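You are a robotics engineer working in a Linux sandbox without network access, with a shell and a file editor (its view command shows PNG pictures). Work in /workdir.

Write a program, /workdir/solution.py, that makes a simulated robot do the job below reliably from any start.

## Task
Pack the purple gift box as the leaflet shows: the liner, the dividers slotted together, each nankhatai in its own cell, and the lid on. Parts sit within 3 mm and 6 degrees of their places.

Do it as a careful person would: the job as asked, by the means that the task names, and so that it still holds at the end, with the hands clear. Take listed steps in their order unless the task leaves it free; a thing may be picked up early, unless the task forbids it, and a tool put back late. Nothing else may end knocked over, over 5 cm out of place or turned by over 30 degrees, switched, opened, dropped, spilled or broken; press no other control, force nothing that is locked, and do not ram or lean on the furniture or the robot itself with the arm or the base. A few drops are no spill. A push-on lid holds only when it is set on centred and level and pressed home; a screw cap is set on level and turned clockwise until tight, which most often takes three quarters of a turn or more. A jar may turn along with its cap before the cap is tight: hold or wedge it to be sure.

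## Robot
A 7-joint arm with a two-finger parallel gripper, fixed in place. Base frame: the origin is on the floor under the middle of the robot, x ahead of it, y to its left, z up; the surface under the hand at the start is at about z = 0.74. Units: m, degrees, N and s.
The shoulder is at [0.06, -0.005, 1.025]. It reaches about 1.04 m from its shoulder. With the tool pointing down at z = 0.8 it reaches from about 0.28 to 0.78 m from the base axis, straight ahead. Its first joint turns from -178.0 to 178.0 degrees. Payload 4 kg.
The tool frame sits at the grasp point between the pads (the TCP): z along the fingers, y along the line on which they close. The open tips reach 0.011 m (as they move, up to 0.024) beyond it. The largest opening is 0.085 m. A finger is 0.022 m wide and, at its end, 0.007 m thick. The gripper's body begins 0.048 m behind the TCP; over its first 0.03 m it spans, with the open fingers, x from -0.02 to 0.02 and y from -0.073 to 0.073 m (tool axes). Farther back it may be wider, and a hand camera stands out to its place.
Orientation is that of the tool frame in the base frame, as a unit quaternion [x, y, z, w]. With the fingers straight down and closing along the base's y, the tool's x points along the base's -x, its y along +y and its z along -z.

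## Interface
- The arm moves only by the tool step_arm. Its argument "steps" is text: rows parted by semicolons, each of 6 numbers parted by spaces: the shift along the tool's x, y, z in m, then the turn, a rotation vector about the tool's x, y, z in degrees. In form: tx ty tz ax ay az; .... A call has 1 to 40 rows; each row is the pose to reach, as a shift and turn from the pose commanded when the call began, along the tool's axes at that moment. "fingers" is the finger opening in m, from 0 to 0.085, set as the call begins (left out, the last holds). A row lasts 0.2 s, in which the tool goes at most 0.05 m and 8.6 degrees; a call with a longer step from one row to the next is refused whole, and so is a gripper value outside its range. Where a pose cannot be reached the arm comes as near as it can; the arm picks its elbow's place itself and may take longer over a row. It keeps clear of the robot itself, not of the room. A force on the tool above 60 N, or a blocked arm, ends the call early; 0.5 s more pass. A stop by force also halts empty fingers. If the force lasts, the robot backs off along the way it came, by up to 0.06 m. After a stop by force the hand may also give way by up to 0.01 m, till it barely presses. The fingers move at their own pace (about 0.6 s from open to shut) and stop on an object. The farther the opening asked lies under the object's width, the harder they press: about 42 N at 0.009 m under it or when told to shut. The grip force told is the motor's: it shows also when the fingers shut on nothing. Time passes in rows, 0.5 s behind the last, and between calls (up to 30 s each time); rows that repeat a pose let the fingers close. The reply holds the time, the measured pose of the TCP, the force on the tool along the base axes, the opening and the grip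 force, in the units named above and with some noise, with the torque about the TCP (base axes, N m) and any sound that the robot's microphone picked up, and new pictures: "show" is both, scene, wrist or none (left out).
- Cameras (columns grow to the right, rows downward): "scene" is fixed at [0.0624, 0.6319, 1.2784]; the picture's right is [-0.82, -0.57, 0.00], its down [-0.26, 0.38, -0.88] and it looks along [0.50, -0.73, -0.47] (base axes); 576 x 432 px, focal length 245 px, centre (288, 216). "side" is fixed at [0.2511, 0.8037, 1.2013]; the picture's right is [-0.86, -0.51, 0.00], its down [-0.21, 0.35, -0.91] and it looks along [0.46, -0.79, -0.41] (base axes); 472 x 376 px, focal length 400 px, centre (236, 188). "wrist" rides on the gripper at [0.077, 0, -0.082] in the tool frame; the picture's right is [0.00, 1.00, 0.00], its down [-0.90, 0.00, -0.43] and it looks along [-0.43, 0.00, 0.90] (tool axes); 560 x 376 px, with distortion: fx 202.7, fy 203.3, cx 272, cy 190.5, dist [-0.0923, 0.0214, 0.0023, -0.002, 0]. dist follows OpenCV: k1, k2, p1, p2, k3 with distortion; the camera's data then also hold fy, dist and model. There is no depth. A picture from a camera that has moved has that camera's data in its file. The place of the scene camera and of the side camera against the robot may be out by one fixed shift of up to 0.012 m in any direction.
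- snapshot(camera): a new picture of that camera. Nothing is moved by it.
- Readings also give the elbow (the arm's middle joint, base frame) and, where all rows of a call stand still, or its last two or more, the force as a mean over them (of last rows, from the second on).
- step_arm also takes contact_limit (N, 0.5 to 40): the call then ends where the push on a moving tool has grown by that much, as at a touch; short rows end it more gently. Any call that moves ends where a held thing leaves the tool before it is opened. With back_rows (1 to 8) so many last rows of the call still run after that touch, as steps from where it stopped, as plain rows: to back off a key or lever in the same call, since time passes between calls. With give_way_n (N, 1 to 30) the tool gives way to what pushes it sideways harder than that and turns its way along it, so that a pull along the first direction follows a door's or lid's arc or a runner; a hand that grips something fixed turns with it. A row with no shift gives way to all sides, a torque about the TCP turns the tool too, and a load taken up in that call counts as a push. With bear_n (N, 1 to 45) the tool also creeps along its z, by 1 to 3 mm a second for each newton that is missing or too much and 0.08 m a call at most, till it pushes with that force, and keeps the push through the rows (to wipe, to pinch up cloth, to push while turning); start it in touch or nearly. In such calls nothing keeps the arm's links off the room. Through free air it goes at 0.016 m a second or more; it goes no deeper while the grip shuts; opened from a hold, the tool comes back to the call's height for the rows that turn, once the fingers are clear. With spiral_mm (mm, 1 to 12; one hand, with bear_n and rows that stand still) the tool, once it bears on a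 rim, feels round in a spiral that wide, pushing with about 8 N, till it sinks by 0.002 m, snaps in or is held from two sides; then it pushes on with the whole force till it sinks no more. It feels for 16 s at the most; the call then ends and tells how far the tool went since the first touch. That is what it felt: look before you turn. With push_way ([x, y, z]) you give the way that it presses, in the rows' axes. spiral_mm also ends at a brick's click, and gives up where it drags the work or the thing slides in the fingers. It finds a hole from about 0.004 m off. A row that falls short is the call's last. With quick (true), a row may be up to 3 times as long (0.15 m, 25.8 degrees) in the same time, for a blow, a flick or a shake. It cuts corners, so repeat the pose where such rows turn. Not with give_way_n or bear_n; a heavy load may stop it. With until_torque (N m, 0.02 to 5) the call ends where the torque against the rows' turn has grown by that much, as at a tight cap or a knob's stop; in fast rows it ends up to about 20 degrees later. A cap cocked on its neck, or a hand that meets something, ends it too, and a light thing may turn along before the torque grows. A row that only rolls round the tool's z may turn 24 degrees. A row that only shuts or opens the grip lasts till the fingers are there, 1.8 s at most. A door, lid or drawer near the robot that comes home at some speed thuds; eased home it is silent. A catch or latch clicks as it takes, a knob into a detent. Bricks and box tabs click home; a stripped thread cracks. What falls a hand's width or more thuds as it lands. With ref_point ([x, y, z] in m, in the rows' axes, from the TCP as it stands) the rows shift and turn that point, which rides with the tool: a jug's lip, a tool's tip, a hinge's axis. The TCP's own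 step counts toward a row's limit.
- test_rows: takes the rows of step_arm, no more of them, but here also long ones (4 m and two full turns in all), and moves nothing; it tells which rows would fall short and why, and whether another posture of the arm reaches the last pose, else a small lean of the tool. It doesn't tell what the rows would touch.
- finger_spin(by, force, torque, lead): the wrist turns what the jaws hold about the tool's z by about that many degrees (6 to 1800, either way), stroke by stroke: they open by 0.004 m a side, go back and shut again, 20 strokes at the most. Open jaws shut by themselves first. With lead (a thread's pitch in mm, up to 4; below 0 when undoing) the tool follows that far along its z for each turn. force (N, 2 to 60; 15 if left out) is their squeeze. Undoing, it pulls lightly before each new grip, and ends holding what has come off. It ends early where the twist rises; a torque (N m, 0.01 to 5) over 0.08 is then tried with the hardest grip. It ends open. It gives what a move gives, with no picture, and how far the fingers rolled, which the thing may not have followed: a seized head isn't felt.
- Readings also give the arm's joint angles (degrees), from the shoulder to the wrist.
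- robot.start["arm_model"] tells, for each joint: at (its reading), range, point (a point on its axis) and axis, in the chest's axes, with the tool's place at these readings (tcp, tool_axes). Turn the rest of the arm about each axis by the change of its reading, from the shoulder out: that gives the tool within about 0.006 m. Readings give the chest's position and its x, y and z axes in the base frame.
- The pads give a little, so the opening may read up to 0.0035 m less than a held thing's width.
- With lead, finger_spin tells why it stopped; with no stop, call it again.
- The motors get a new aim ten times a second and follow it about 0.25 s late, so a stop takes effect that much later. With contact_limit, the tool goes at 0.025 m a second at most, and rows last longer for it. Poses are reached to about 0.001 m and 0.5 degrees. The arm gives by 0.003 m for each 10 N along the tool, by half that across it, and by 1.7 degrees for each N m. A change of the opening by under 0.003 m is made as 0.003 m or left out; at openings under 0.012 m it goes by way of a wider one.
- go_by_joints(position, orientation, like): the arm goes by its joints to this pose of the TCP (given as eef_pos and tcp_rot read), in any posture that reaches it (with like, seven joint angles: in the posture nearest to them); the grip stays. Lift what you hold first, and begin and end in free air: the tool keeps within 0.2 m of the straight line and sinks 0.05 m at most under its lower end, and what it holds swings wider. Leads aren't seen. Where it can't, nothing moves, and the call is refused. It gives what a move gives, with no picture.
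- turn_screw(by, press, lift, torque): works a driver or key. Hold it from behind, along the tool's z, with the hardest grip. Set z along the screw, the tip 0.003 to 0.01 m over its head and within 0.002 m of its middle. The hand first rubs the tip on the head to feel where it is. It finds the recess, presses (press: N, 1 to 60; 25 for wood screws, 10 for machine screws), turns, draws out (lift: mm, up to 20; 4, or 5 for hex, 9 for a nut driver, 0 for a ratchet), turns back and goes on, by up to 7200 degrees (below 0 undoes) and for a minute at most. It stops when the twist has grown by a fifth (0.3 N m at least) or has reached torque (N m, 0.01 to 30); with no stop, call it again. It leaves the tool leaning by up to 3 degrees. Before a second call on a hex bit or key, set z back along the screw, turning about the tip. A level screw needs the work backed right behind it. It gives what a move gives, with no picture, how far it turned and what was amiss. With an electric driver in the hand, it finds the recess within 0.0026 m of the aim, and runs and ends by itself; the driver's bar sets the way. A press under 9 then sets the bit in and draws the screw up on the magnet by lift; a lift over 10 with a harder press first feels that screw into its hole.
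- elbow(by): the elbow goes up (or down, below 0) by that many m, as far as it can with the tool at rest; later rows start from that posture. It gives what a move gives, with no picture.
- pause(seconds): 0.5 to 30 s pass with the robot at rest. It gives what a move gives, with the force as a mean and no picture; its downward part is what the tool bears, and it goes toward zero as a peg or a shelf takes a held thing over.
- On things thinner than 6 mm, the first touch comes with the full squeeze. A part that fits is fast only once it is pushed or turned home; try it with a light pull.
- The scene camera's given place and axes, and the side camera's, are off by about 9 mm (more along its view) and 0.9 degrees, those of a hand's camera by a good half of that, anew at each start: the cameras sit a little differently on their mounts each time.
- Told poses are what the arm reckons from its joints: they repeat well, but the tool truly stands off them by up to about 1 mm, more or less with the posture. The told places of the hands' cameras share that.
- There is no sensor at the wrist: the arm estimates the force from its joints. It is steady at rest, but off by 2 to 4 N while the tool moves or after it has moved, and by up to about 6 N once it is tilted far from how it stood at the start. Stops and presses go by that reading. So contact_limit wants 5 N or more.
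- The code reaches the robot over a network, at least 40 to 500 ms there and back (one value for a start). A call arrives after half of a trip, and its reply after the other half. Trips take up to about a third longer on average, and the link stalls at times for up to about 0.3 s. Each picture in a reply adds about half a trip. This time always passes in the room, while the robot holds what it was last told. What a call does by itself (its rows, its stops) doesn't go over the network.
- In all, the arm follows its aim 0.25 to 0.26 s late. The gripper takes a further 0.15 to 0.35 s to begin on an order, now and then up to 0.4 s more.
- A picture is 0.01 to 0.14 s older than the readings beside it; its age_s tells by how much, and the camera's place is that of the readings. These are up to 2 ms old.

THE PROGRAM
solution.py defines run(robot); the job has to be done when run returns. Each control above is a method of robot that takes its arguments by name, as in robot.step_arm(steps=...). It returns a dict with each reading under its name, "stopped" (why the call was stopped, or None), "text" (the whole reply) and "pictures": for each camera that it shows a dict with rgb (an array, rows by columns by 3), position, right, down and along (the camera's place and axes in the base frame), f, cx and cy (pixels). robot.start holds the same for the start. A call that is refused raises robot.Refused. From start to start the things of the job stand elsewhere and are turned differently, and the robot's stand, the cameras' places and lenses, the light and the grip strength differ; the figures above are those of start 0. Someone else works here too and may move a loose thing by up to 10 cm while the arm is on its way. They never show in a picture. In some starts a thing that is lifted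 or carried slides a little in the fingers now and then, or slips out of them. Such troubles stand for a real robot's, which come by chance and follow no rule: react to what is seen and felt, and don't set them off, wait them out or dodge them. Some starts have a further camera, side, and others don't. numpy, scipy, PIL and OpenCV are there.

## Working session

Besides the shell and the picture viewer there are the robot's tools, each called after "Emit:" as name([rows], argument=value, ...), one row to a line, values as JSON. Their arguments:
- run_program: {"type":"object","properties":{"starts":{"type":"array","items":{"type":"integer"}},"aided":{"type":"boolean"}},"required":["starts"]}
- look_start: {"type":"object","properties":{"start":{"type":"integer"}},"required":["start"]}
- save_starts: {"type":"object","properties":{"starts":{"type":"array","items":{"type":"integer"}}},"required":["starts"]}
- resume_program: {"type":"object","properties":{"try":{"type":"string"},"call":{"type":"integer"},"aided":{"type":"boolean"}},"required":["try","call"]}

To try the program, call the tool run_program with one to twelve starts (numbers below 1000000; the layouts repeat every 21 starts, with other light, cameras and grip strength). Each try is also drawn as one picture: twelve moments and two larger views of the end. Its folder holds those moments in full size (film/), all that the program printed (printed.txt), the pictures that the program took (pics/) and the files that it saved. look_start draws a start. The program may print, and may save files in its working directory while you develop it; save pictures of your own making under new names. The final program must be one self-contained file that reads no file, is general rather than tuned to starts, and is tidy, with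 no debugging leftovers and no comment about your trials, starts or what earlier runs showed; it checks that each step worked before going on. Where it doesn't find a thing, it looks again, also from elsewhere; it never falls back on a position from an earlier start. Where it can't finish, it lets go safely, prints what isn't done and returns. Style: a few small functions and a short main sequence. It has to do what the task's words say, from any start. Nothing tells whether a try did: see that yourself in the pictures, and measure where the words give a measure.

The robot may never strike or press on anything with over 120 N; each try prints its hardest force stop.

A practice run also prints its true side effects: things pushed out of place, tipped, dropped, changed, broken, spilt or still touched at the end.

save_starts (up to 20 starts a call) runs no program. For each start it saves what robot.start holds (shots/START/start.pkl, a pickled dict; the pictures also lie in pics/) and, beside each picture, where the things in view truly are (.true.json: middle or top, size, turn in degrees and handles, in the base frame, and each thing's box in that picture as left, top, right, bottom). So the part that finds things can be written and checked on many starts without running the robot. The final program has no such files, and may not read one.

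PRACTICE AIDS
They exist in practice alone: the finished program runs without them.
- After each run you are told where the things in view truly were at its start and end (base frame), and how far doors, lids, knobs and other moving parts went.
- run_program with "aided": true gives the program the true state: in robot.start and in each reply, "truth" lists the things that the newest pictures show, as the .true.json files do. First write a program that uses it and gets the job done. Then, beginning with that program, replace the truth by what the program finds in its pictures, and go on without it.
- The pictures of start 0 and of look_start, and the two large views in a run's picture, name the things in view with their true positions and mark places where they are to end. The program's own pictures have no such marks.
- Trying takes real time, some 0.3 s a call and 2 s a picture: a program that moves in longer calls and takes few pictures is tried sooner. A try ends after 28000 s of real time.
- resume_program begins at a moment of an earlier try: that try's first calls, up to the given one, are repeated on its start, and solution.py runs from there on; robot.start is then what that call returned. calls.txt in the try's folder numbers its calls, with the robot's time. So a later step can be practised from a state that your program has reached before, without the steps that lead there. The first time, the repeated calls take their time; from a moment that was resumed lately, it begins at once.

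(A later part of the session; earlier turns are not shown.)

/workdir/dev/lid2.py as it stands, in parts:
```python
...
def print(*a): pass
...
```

View /workdir/v/a.png

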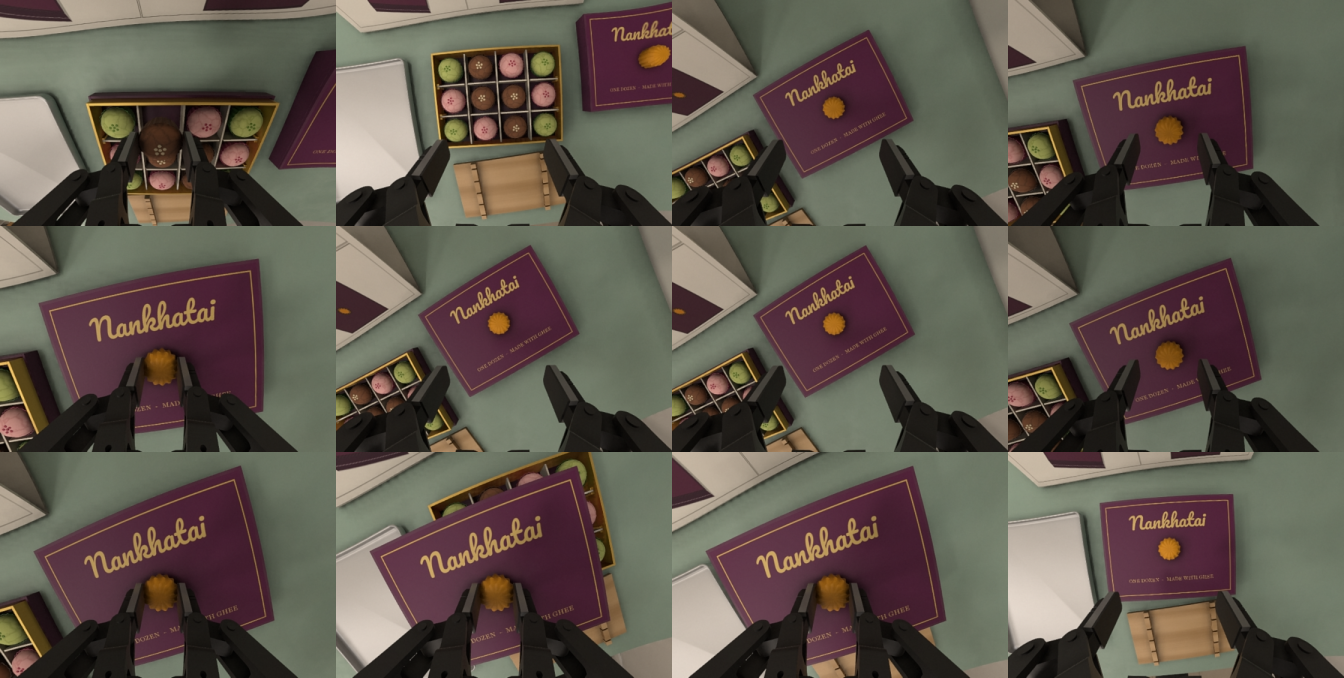

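Emit:
run_program(starts=[221,222,223,224,225,226,227,228,229])

```text
start 221: the program ran to its end; ended at 691 s after 340 calls; force stops 0; side effects: none; picture: runs/064_start221/film.png
truly, at the start (base frame, m): gift box middle [0.744, -0.145, 0.748], turned -90.0 degrees; gold liner middle [0.573, -0.434, 0.752], turned -92.0 degrees; long divider middle [0.605, -0.158, 0.755], turned -82.0 degrees; long divider middle [0.579, -0.161, 0.755], turned -82.0 degrees; short divider middle [0.553, -0.165, 0.755], turned -82.0 degrees; short divider middle [0.527, -0.169, 0.755], turned -82.0 degrees; short divider middle [0.502, -0.172, 0.755], turned -82.0 degrees; pistachio nankhatai middle [0.643, 0.295, 0.754], turned -71.0 degrees; pistachio nankhatai middle [0.575, 0.042, 0.758], turned -175.0 degrees; pistachio nankhatai middle [0.981, 0.194, 0.754], turned 159.0 degrees; pistachio nankhatai middle [0.745, 0.182, 0.758], turned 93.0 degrees; rose nankhatai middle [0.492, 0.033, 0.754], turned -100.0 degrees; rose nankhatai middle [0.652, 0.11, 0.758], turned -90.0 degrees; rose nankhatai middle [0.72, 0.11, 0.758], turned -90.0 degrees; rose nankhatai middle [0.587, 0.134, 0.758], turned -79.0 degrees; cocoa nankhatai middle [0.49, 0.143, 0.754], turned 56.0 degrees
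truly, at the end (base frame, m): gift box middle [0.744, -0.144, 0.748], turned -90.0 degrees; gold liner middle [0.745, -0.145, 0.756], turned -90.0 degrees; long divider middle [0.771, -0.145, 0.753], turned -90.0 degrees; long divider middle [0.718, -0.145, 0.753], turned -90.0 degrees; short divider middle [0.745, -0.145, 0.753], turned 0.0 degrees; short divider middle [0.745, -0.197, 0.753], turned 0.0 degrees; short divider middle [0.744, -0.093, 0.753], turned 0.0 degrees; pistachio nankhatai middle [0.693, -0.067, 0.758], turned -100.0 degrees; pistachio nankhatai middle [0.693, -0.223, 0.758], turned 164.0 degrees; pistachio nankhatai middle [0.796, -0.067, 0.758], turned -170.0 degrees; pistachio nankhatai middle [0.796, -0.224, 0.758], turned 34.0 degrees; rose nankhatai middle [0.693, -0.119, 0.758], turned -118.0 degrees; rose nankhatai middle [0.744, -0.068, 0.758], turned -102.0 degrees; rose nankhatai middle [0.796, -0.171, 0.758], turned -132.0 degrees; rose nankhatai middle [0.744, -0.224, 0.758], turned -155.0 degrees; cocoa nankhatai middle [0.694, -0.171, 0.758], turned 35.0 degrees

start 222: the program ran to its end; ended at 709 s after 370 calls; force stops 0; side effects: none; picture: runs/064_start222/film.png
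truly, at the start (base frame, m): gift box middle [0.716, 0.051, 0.748], turned -37.0 degrees; gold liner middle [0.777, -0.269, 0.752], turned -47.0 degrees; long divider middle [0.604, -0.03, 0.755], turned -45.0 degrees; long divider middle [0.585, -0.048, 0.755], turned -45.0 degrees; short divider middle [0.567, -0.066, 0.755], turned -45.0 degrees; short divider middle [0.549, -0.085, 0.755], turned -45.0 degrees; short divider middle [0.53, -0.103, 0.755], turned -45.0 degrees; pistachio nankhatai middle [0.309, 0.111, 0.754], turned -108.0 degrees; pistachio nankhatai middle [0.586, 0.536, 0.754], turned -36.0 degrees; pistachio nankhatai middle [0.26, 0.195, 0.754], turned 138.0 degrees; pistachio nankhatai middle [0.506, 0.32, 0.758], turned 43.0 degrees; rose nankhatai middle [0.361, 0.066, 0.754], turned 131.0 degrees; rose nankhatai middle [0.454, 0.185, 0.758], turned -45.0 degrees; rose nankhatai middle [0.379, 0.143, 0.758], turned -128.0 degrees; rose nankhatai middle [0.55, 0.281, 0.758], turned -45.0 degrees; cocoa nankhatai middle [0.455, 0.088, 0.758], turned -45.0 degrees
truly, at the end (base frame, m): gift box middle [0.716, 0.051, 0.748], turned -37.0 degrees; gold liner middle [0.716, 0.052, 0.756], turned -37.0 degrees; long divider middle [0.731, 0.072, 0.753], turned -37.0 degrees; long divider middle [0.7, 0.031, 0.753], turned -37.0 degrees; short divider middle [0.716, 0.051, 0.753], turned 53.0 degrees; short divider middle [0.757, 0.02, 0.753], turned 53.0 degrees; short divider middle [0.674, 0.083, 0.753], turned 53.0 degrees; pistachio nankhatai middle [0.81, 0.045, 0.758], turned -4.0 degrees; pistachio nankhatai middle [0.623, 0.057, 0.758], turned -71.0 degrees; pistachio nankhatai middle [0.686, 0.141, 0.758], turned -4.0 degrees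; pistachio nankhatai middle [0.746, -0.037, 0.758], turned 28.0 degrees; rose nankhatai middle [0.663, 0.025, 0.758], turned 172.0 degrees; rose nankhatai middle [0.654, 0.099, 0.758], turned -109.0 degrees; rose nankhatai middle [0.778, 0.004, 0.758], turned 171.0 degrees; rose nankhatai middle [0.768, 0.077, 0.758], turned -25.0 degrees; cocoa nankhatai middle [0.737, 0.036, 0.758], turned -49.0 degrees
The cocoa nankhatai in row 3, column 3 needs another go: it is no longer where it was.

start 223: the program ran to its end; ended at 734 s after 368 calls; force stops 0; side effects: none; picture: runs/064_start223/film.png
truly, at the start (base frame, m): gift box middle [0.686, 0.068, 0.748], turned -50.0 degrees; gold liner middle [0.762, -0.251, 0.752], turned -36.0 degrees; long divider middle [0.604, -0.03, 0.755], turned -45.0 degrees; long divider middle [0.585, -0.048, 0.755], turned -45.0 degrees; short divider middle [0.567, -0.066, 0.755], turned -45.0 degrees; short divider middle [0.549, -0.085, 0.755], turned -45.0 degrees; short divider middle [0.53, -0.103, 0.755], turned -45.0 degrees; pistachio nankhatai middle [0.6, 0.25, 0.758], turned -126.0 degrees; pistachio nankhatai middle [0.598, 0.473, 0.754], turned -22.0 degrees; pistachio nankhatai middle [0.554, 0.178, 0.758], turned 31.0 degrees; pistachio nankhatai middle [0.47, 0.31, 0.758], turned -150.0 degrees; rose nankhatai middle [0.259, 0.338, 0.754], turned -156.0 degrees; rose nankhatai middle [0.454, 0.185, 0.758], turned -45.0 degrees; rose nankhatai middle [0.502, 0.233, 0.758], turned -45.0 degrees; rose nankhatai middle [0.558, 0.401, 0.754], turned 151.0 degrees; cocoa nankhatai middle [0.301, 0.262, 0.754], turned 35.0 degrees
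truly, at the end (base frame, m): gift box middle [0.686, 0.068, 0.748], turned -50.0 degrees; gold liner middle [0.686, 0.068, 0.756], turned -50.0 degrees; long divider middle [0.706, 0.085, 0.753], turned -50.0 degrees; long divider middle [0.666, 0.051, 0.753], turned -50.0 degrees; short divider middle [0.687, 0.068, 0.753], turned 40.0 degrees; short divider middle [0.719, 0.028, 0.753], turned 40.0 degrees; short divider middle [0.653, 0.108, 0.753], turned 40.0 degrees; pistachio nankhatai middle [0.776, 0.042, 0.758], turned -155.0 degrees; pistachio nankhatai middle [0.677, 0.161, 0.758], turned -52.0 degrees; pistachio nankhatai middle [0.596, 0.095, 0.758], turned 22.0 degrees; pistachio nankhatai middle [0.696, -0.025, 0.758], turned 164.0 degrees; rose nankhatai middle [0.629, 0.055, 0.758], turned -173.0 degrees; rose nankhatai middle [0.736, 0.008, 0.758], turned -122.0 degrees; rose nankhatai middle [0.636, 0.128, 0.758], turned -125.0 degrees; rose nankhatai middle [0.743, 0.081, 0.758], turned 151.0 degrees; cocoa nankhatai middle [0.71, 0.121, 0.758], turned 29.0 degrees

start 224: the program ran to its end; ended at 659 s after 367 calls; force stops 0; side effects: none; picture: runs/064_start224/film.png
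truly, at the start (base frame, m): gift box middle [0.767, -0.005, 0.748], turned -47.0 degrees; gold liner middle [0.854, -0.344, 0.752], turned -47.0 degrees; long divider middle [0.694, -0.12, 0.755], turned -46.0 degrees; long divider middle [0.675, -0.139, 0.755], turned -46.0 degrees; short divider middle [0.656, -0.157, 0.755], turned -46.0 degrees; short divider middle [0.638, -0.175, 0.755], turned -46.0 degrees; short divider middle [0.619, -0.193, 0.755], turned -46.0 degrees; pistachio nankhatai middle [0.396, 0.231, 0.754], turned 119.0 degrees; pistachio nankhatai middle [0.489, -0.057, 0.754], turned 75.0 degrees; pistachio nankhatai middle [0.398, 0.025, 0.754], turned -158.0 degrees; pistachio nankhatai middle [0.537, 0.252, 0.758], turned -31.0 degrees; rose nankhatai middle [0.426, 0.122, 0.758], turned 75.0 degrees; rose nankhatai middle [0.525, 0.115, 0.758], turned -45.0 degrees; rose nankhatai middle [0.352, 0.167, 0.754], turned -74.0 degrees; rose nankhatai middle [0.621, 0.211, 0.758], turned -45.0 degrees; cocoa nankhatai middle [0.549, 0.03, 0.758], turned -122.0 degrees
truly, at the end (base frame, m): gift box middle [0.767, -0.005, 0.748], turned -47.0 degrees; gold liner middle [0.767, -0.005, 0.756], turned -47.0 degrees; long divider middle [0.786, 0.013, 0.753], turned -47.0 degrees; long divider middle [0.748, -0.023, 0.753], turned -47.0 degrees; short divider middle [0.767, -0.005, 0.753], turned 43.0 degrees; short divider middle [0.803, -0.043, 0.753], turned 43.0 degrees; short divider middle [0.732, 0.033, 0.753], turned 43.0 degrees; pistachio nankhatai middle [0.753, 0.088, 0.758], turned 95.0 degrees; pistachio nankhatai middle [0.782, -0.097, 0.758], turned 77.0 degrees; pistachio nankhatai middle [0.858, -0.027, 0.758],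 turned -108.0 degrees; pistachio nankhatai middle [0.678, 0.017, 0.758], turned -60.0 degrees; rose nankhatai middle [0.821, -0.062, 0.758], turned 54.0 degrees; rose nankhatai middle [0.714, 0.052, 0.758], turned -105.0 degrees; rose nankhatai middle [0.711, -0.021, 0.758], turned -60.0 degrees; rose nankhatai middle [0.823, 0.012, 0.758], turned -53.0 degrees; cocoa nankhatai middle [0.785, -0.024, 0.758], turned -128.0 degrees
The lid needs another go: it slipped out of the fingers.

start 225: the program ran to its end; ended at 609 s after 345 calls; force stops 0; side effects: none; picture: runs/064_start225/film.png
truly, at the start (base frame, m): gift box middle [0.7, -0.093, 0.748], turned -93.0 degrees; gold liner middle [0.507, -0.402, 0.752], turned -87.0 degrees; long divider middle [0.556, -0.113, 0.755], turned -93.0 degrees; long divider middle [0.53, -0.111, 0.755], turned -93.0 degrees; short divider middle [0.504, -0.11, 0.755], turned -93.0 degrees; short divider middle [0.478, -0.108, 0.755], turned -93.0 degrees; short divider middle [0.452, -0.107, 0.755], turned -93.0 degrees; pistachio nankhatai middle [0.519, 0.323, 0.754], turned 88.0 degrees; pistachio nankhatai middle [0.653, 0.221, 0.758], turned -75.0 degrees; pistachio nankhatai middle [0.811, 0.263, 0.754], turned 70.0 degrees; pistachio nankhatai middle [0.618, 0.337, 0.754], turned 137.0 degrees; rose nankhatai middle [0.536, 0.079, 0.758], turned 105.0 degrees; rose nankhatai middle [0.602, 0.16, 0.758], turned -90.0 degrees; rose nankhatai middle [0.45, 0.079, 0.754], turned 76.0 degrees; rose nankhatai middle [0.738, 0.16, 0.758], turned -90.0 degrees; cocoa nankhatai middle [0.446, 0.175, 0.754], turned -173.0 degrees
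truly, at the end (base frame, m): gift box middle [0.7, -0.093, 0.748], turned -93.0 degrees; gold liner middle [0.7, -0.093, 0.756], turned -93.0 degrees; long divider middle [0.726, -0.094, 0.753], turned -93.0 degrees; long divider middle [0.674, -0.091, 0.753], turned -93.0 degrees; short divider middle [0.7, -0.093, 0.753], turned -3.0 degrees; short divider middle [0.697, -0.144, 0.753], turned -3.0 degrees; short divider middle [0.703, -0.04, 0.753], turned -3.0 degrees; pistachio nankhatai middle [0.644, -0.168, 0.758], turned 37.0 degrees; pistachio nankhatai middle [0.653, -0.012, 0.758], turned -101.0 degrees; pistachio nankhatai middle [0.757, -0.017, 0.758], turned 95.0 degrees; pistachio nankhatai middle [0.747, -0.173, 0.758], turned 85.0 degrees; rose nankhatai middle [0.696, -0.171, 0.758], turned 78.0 degrees; rose nankhatai middle [0.705, -0.015, 0.758], turned -107.0 degrees; rose nankhatai middle [0.65, -0.065, 0.758], turned 60.0 degrees; rose nankhatai middle [0.751, -0.121, 0.758], turned -103.0 degrees; cocoa nankhatai middle [0.646, -0.116, 0.758], turned 146.0 degrees

start 226: the program ran to its end; ended at 603 s after 339 calls; force stops 0; side effects: none; picture: runs/064_start226/film.png
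truly, at the start (base frame, m): gift box middle [0.695, -0.11, 0.748], turned -98.0 degrees; gold liner middle [0.515, -0.4, 0.752], turned -90.0 degrees; long divider middle [0.556, -0.098, 0.755], turned -90.0 degrees; long divider middle [0.53, -0.098, 0.755], turned -90.0 degrees; short divider middle [0.504, -0.098, 0.755], turned -90.0 degrees; short divider middle [0.478, -0.098, 0.755], turned -90.0 degrees; short divider middle [0.452, -0.098, 0.755], turned -90.0 degrees; pistachio nankhatai middle [0.534, 0.23, 0.758], turned -90.0 degrees; pistachio nankhatai middle [0.58, 0.091, 0.758], turned 153.0 degrees; pistachio nankhatai middle [0.67, 0.23, 0.758], turned -90.0 degrees; pistachio nankhatai middle [0.75, 0.145, 0.758], turned -43.0 degrees; rose nankhatai middle [0.534, 0.16, 0.758], turned -90.0 degrees; rose nankhatai middle [0.602, 0.16, 0.758], turned -90.0 degrees; rose nankhatai middle [0.735, 0.237, 0.758], turned 127.0 degrees; rose nankhatai middle [0.448, 0.151, 0.754], turned -21.0 degrees; cocoa nankhatai middle [0.674, 0.115, 0.758], turned -81.0 degrees
truly, at the end (base frame, m): gift box middle [0.694, -0.11, 0.748], turned -98.0 degrees; gold liner middle [0.695, -0.11, 0.756], turned -98.0 degrees; long divider middle [0.721, -0.113, 0.753], turned -98.0 degrees; long divider middle [0.669, -0.106, 0.753], turned -98.0 degrees; short divider middle [0.695, -0.109, 0.753], turned -8.0 degrees; short divider middle [0.688, -0.161, 0.753], turned -8.0 degrees; short divider middle [0.702, -0.058, 0.753], turned -8.0 degrees; pistachio nankhatai middle [0.632, -0.18, 0.758], turned -141.0 degrees; pistachio nankhatai middle [0.655, -0.026, 0.758], turned 136.0 degrees; pistachio nankhatai middle [0.736, -0.195, 0.758], turned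 -134.0 degrees; pistachio nankhatai middle [0.757, -0.041, 0.758], turned -66.0 degrees; rose nankhatai middle [0.684, -0.188, 0.758], turned -132.0 degrees; rose nankhatai middle [0.706, -0.033, 0.758], turned -114.0 degrees; rose nankhatai middle [0.744, -0.144, 0.758], turned 98.0 degrees; rose nankhatai middle [0.648, -0.077, 0.758], turned -64.0 degrees; cocoa nankhatai middle [0.75, -0.092, 0.758], turned -100.0 degrees

start 227: the program ran to its end; ended at 637 s after 354 calls; force stops 0; side effects: none; picture: runs/064_start227/film.png
truly, at the start (base frame, m): gift box middle [0.638, 0.032, 0.748], turned -101.0 degrees; gold liner middle [0.471, -0.233, 0.752], turned -98.0 degrees; long divider middle [0.502, 0.052, 0.755], turned -87.0 degrees; long divider middle [0.476, 0.05, 0.755], turned -87.0 degrees; short divider middle [0.45, 0.049, 0.755], turned -87.0 degrees; short divider middle [0.424, 0.047, 0.755], turned -87.0 degrees; short divider middle [0.398, 0.045, 0.755], turned -87.0 degrees; pistachio nankhatai middle [0.484, 0.38, 0.758], turned -90.0 degrees; pistachio nankhatai middle [0.56, 0.535, 0.754], turned -81.0 degrees; pistachio nankhatai middle [0.484, 0.491, 0.754], turned 120.0 degrees; pistachio nankhatai middle [0.483, 0.24, 0.758], turned -174.0 degrees; rose nankhatai middle [0.484, 0.31, 0.758], turned -90.0 degrees; rose nankhatai middle [0.552, 0.31, 0.758], turned -90.0 degrees; rose nankhatai middle [0.609, 0.351, 0.758], turned -4.0 degrees; rose nankhatai middle [0.691, 0.251, 0.758], turned -179.0 degrees; cocoa nankhatai middle [0.393, 0.251, 0.754], turned -115.0 degrees
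truly, at the end (base frame, m): gift box middle [0.638, 0.032, 0.748], turned -101.0 degrees; gold liner middle [0.638, 0.032, 0.756], turned -101.0 degrees; long divider middle [0.664, 0.028, 0.753], turned -101.0 degrees; long divider middle [0.613, 0.037, 0.753], turned -101.0 degrees; short divider middle [0.639, 0.032, 0.753], turned 169.0 degrees; short divider middle [0.629, -0.018, 0.753], turned 169.0 degrees; short divider middle [0.648, 0.084, 0.753], turned 169.0 degrees; pistachio nankhatai middle [0.602, 0.118, 0.758], turned -112.0 degrees; pistachio nankhatai middle [0.704, 0.099, 0.758], turned -118.0 degrees; pistachio nankhatai middle [0.675, -0.054, 0.758], turned 60.0 degrees; pistachio nankhatai middle [0.573, -0.035, 0.758], turned 145.0 degrees; rose nankhatai middle [0.593, 0.068, 0.758], turned -131.0 degrees; rose nankhatai middle [0.623, -0.044, 0.758], turned -136.0 degrees; rose nankhatai middle [0.654, 0.11, 0.758], turned 23.0 degrees; rose nankhatai middle [0.685, -0.003, 0.758], turned 149.0 degrees; cocoa nankhatai middle [0.582, 0.016, 0.758], turned -162.0 degrees
The pistachio nankhatai in row 3, column 4 needs another go: it is no longer where it was.

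start 228: the program ran to its end; ended at 614 s after 351 calls; force stops 0; side effects: none; picture: runs/064_start228/film.png
truly, at the start (base frame, m): gift box middle [0.707, 0.073, 0.748], turned -42.0 degrees; gold liner middle [0.764, -0.235, 0.752], turned -40.0 degrees; long divider middle [0.618, -0.046, 0.755], turned -45.0 degrees; long divider middle [0.6, -0.065, 0.755], turned -45.0 degrees; short divider middle [0.581, -0.083, 0.755], turned -45.0 degrees; short divider middle [0.563, -0.101, 0.755], turned -45.0 degrees; short divider middle [0.544, -0.12, 0.755], turned -45.0 degrees; pistachio nankhatai middle [0.438, -0.009, 0.754], turned -55.0 degrees; pistachio nankhatai middle [0.404, 0.235, 0.758], turned -45.0 degrees; pistachio nankhatai middle [0.453, 0.283, 0.758], turned -45.0 degrees; pistachio nankhatai middle [0.293, 0.317, 0.754], turned 157.0 degrees; rose nankhatai middle [0.406, 0.137, 0.758], turned -45.0 degrees; rose nankhatai middle [0.454, 0.185, 0.758], turned -45.0 degrees; rose nankhatai middle [0.313, 0.103, 0.754], turned 165.0 degrees; rose nankhatai middle [0.489, 0.342, 0.758], turned -6.0 degrees; cocoa nankhatai middle [0.465, 0.074, 0.758], turned 158.0 degrees
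truly, at the end (base frame, m): gift box middle [0.707, 0.073, 0.748], turned -42.0 degrees; gold liner middle [0.707, 0.073, 0.756], turned -42.0 degrees; long divider middle [0.725, 0.092, 0.753], turned -42.0 degrees; long divider middle [0.69, 0.053, 0.753], turned -42.0 degrees; short divider middle [0.707, 0.073, 0.753], turned 48.0 degrees; short divider middle [0.746, 0.038, 0.753], turned 48.0 degrees; short divider middle [0.668, 0.107, 0.753], turned 48.0 degrees; pistachio nankhatai middle [0.731, -0.018, 0.758], turned -54.0 degrees; pistachio nankhatai middle [0.8, 0.059, 0.758], turned -75.0 degrees; pistachio nankhatai middle [0.684, 0.164, 0.758], turned -61.0 degrees; pistachio nankhatai middle [0.614, 0.086, 0.758], turned 104.0 degrees; rose nankhatai middle [0.766, 0.021, 0.758], turned -110.0 degrees; rose nankhatai middle [0.65, 0.125, 0.758], turned -113.0 degrees; rose nankhatai middle [0.653, 0.052, 0.758], turned -56.0 degrees; rose nankhatai middle [0.761, 0.094, 0.758], turned -13.0 degrees; cocoa nankhatai middle [0.692, 0.017, 0.758], turned 179.0 degrees
The lid needs another go: it slipped out of the fingers.

start 229: the program ran to its end; ended at 693 s after 380 calls; force stops 0; side effects: none; picture: runs/064_start229/film.png
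truly, at the start (base frame, m): gift box middle [0.658, -0.17, 0.748], turned -93.0 degrees; gold liner middle [0.454, -0.404, 0.752], turned -92.0 degrees; long divider middle [0.506, -0.148, 0.755], turned -90.0 degrees; long divider middle [0.48, -0.148, 0.755], turned -90.0 degrees; short divider middle [0.454, -0.148, 0.755], turned -90.0 degrees; short divider middle [0.428, -0.148, 0.755], turned -90.0 degrees; short divider middle [0.402, -0.148, 0.755], turned -90.0 degrees; pistachio nankhatai middle [0.383, 0.202, 0.754], turned 39.0 degrees; pistachio nankhatai middle [0.669, 0.197, 0.758], turned 162.0 degrees; pistachio nankhatai middle [0.405, 0.044, 0.754], turned -13.0 degrees; pistachio nankhatai middle [0.404, 0.111, 0.754], turned -166.0 degrees; rose nankhatai middle [0.608, 0.166, 0.758], turned -87.0 degrees; rose nankhatai middle [0.552, 0.11, 0.758], turned -90.0 degrees; rose nankhatai middle [0.62, 0.11, 0.758], turned -90.0 degrees; rose nankhatai middle [0.688, 0.11, 0.758], turned -90.0 degrees; cocoa nankhatai middle [0.569, 0.334, 0.754], turned -26.0 degrees
truly, at the end (base frame, m): gift box middle [0.658, -0.17, 0.748], turned -93.0 degrees; gold liner middle [0.659, -0.169, 0.756], turned -93.0 degrees; long divider middle [0.684, -0.171, 0.753], turned -93.0 degrees; long divider middle [0.632, -0.168, 0.753], turned -93.0 degrees; short divider middle [0.658, -0.169, 0.753], turned -3.0 degrees; short divider middle [0.655, -0.221, 0.753], turned -3.0 degrees; short divider middle [0.661, -0.117, 0.753], turned -3.0 degrees; pistachio nankhatai middle [0.705, -0.25, 0.758], turned -11.0 degrees; pistachio nankhatai middle [0.715, -0.095, 0.758], turned 112.0 degrees; pistachio nankhatai middle [0.602, -0.245, 0.758], turned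 -74.0 degrees; pistachio nankhatai middle [0.611, -0.088, 0.758], turned 171.0 degrees; rose nankhatai middle [0.663, -0.092, 0.758], turned -106.0 degrees; rose nankhatai middle [0.608, -0.141, 0.758], turned -104.0 degrees; rose nankhatai middle [0.653, -0.247, 0.758], turned -64.0 degrees; rose nankhatai middle [0.709, -0.199, 0.758], turned -105.0 degrees; cocoa nankhatai middle [0.657, -0.195, 0.758], turned -107.0 degrees
The short divider needs another go: it slipped out of the fingers.
```

```bash
cd /workdir; OMP_NUM_THREADS=1 python3 dev/verify.py 064; cp v/a.png v/b.png; python3 - <<'E'
import cv2,glob,numpy as np
rows=[]
for s in (224,228):
    f=sorted(glob.glob('runs/064_start%d/pics/*wrist.png'%s))[-11:-1]
    print([x[-13:-10] for x in f])
    ims=[cv2.resize(cv2.imread(x),None,fx=.5,fy=.5,interpolation=cv2.INTER_AREA) for x in f]
    rows+=[np.hstack(ims[:5]),np.hstack(ims[5:])]
cv2.imwrite('v/c.png',np.vstack(rows))
E
md5sum solution.py runs/064_start229/solution.py runs/063_start209/solution.py
```

```text
start221 372 flowers 12 max 1.5 mm | lid 1.00 [-0.4 -0.6  0.3] [-0.1  0.1  0.1]
start222 403 flowers 12 max 1.3 mm | lid 1.00 [ 0.1 -0.1  0.6] [ 0.1 -0.   0. ]
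start223 399 flowers 12 max 0.6 mm | lid 1.00 [ 0.4 -1.2  0.7] [-0.  -0.1  0.2]
start224 385 flowers 12 max 1.3 mm | lid 1.00 [ 0.1 -0.7  0.2] [ 0.1 -0.  -0.2]
start225 371 flowers 12 max 1.6 mm | lid 1.00 [-0.6 -1.   1.1] [-0.  -0.  -0.1]
start226 365 flowers 12 max 1.6 mm | lid 1.00 [-0.5 -0.9  0.7] [ 0.1  0.1 -0. ]
start227 381 flowers 12 max 1.3 mm | lid 1.00 [-0.2 -0.3  0.4] [-0.1  0.   0.1]
start228 368 flowers 12 max 1.3 mm | lid 1.00 [-0.2 -1.1  0.7] [ 0.1 -0.  -0.1]
start229 409 flowers 11 max 0.8 mm | lid 1.00 [ 0.1 -1.   0.4] [ 0.   0.  -0.2]
['385', '386', '387', '390', '395', '396', '397', '400', '402', '408']
['369', '370', '373', '375', '378', '379', '380', '383', '386', '391']
e9ed9864810d4b059ea23e2f8f7ea04b  solution.py
e9ed9864810d4b059ea23e2f8f7ea04b  runs/064_start229/solution.py
e9ed9864810d4b059ea23e2f8f7ea04b  runs/063_start209/solution.py
```

View /workdir/v/b.png

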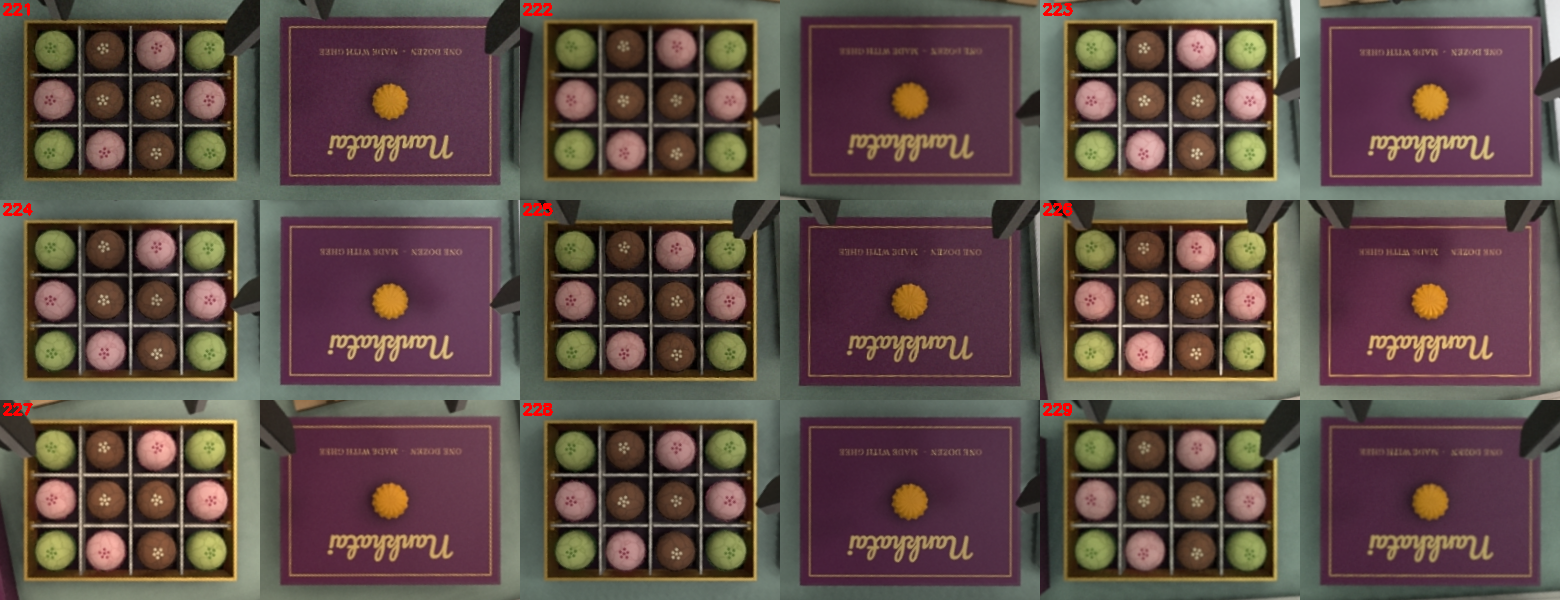

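View /workdir/v/c.png

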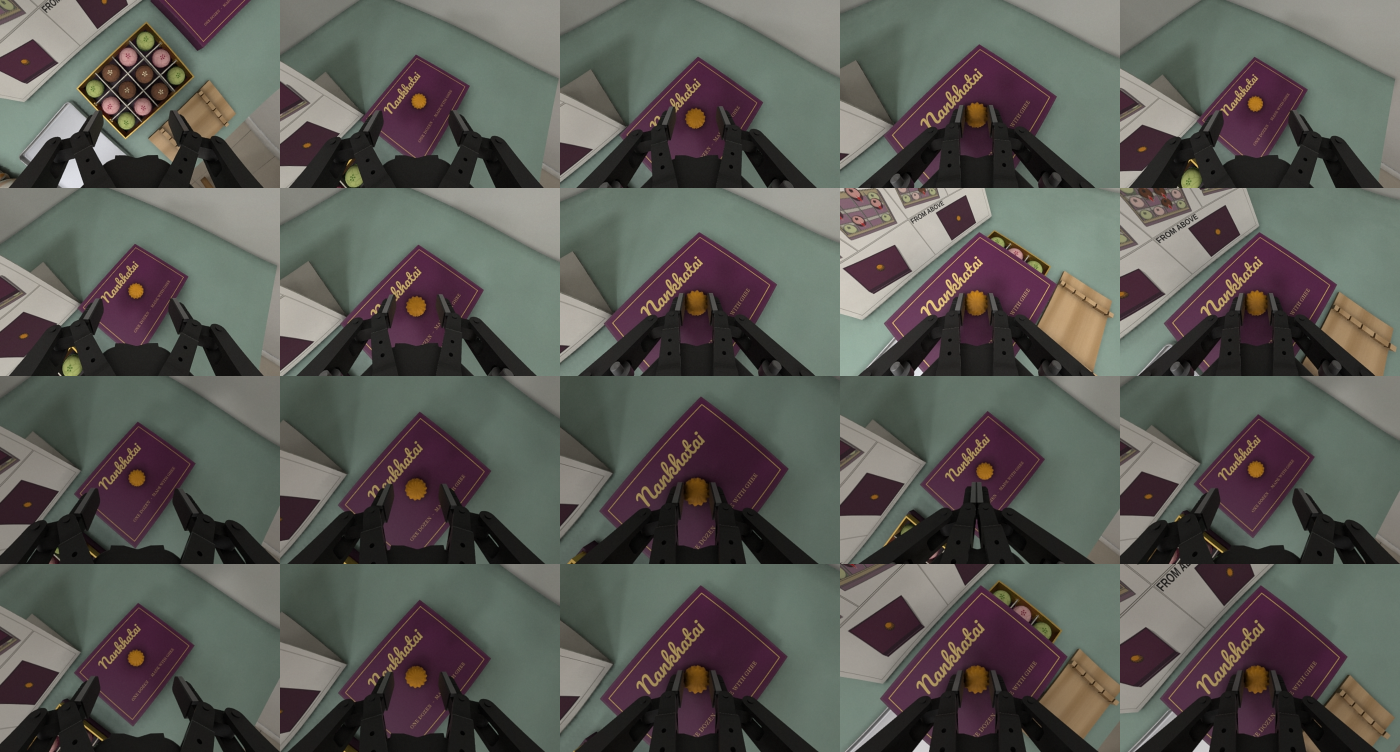

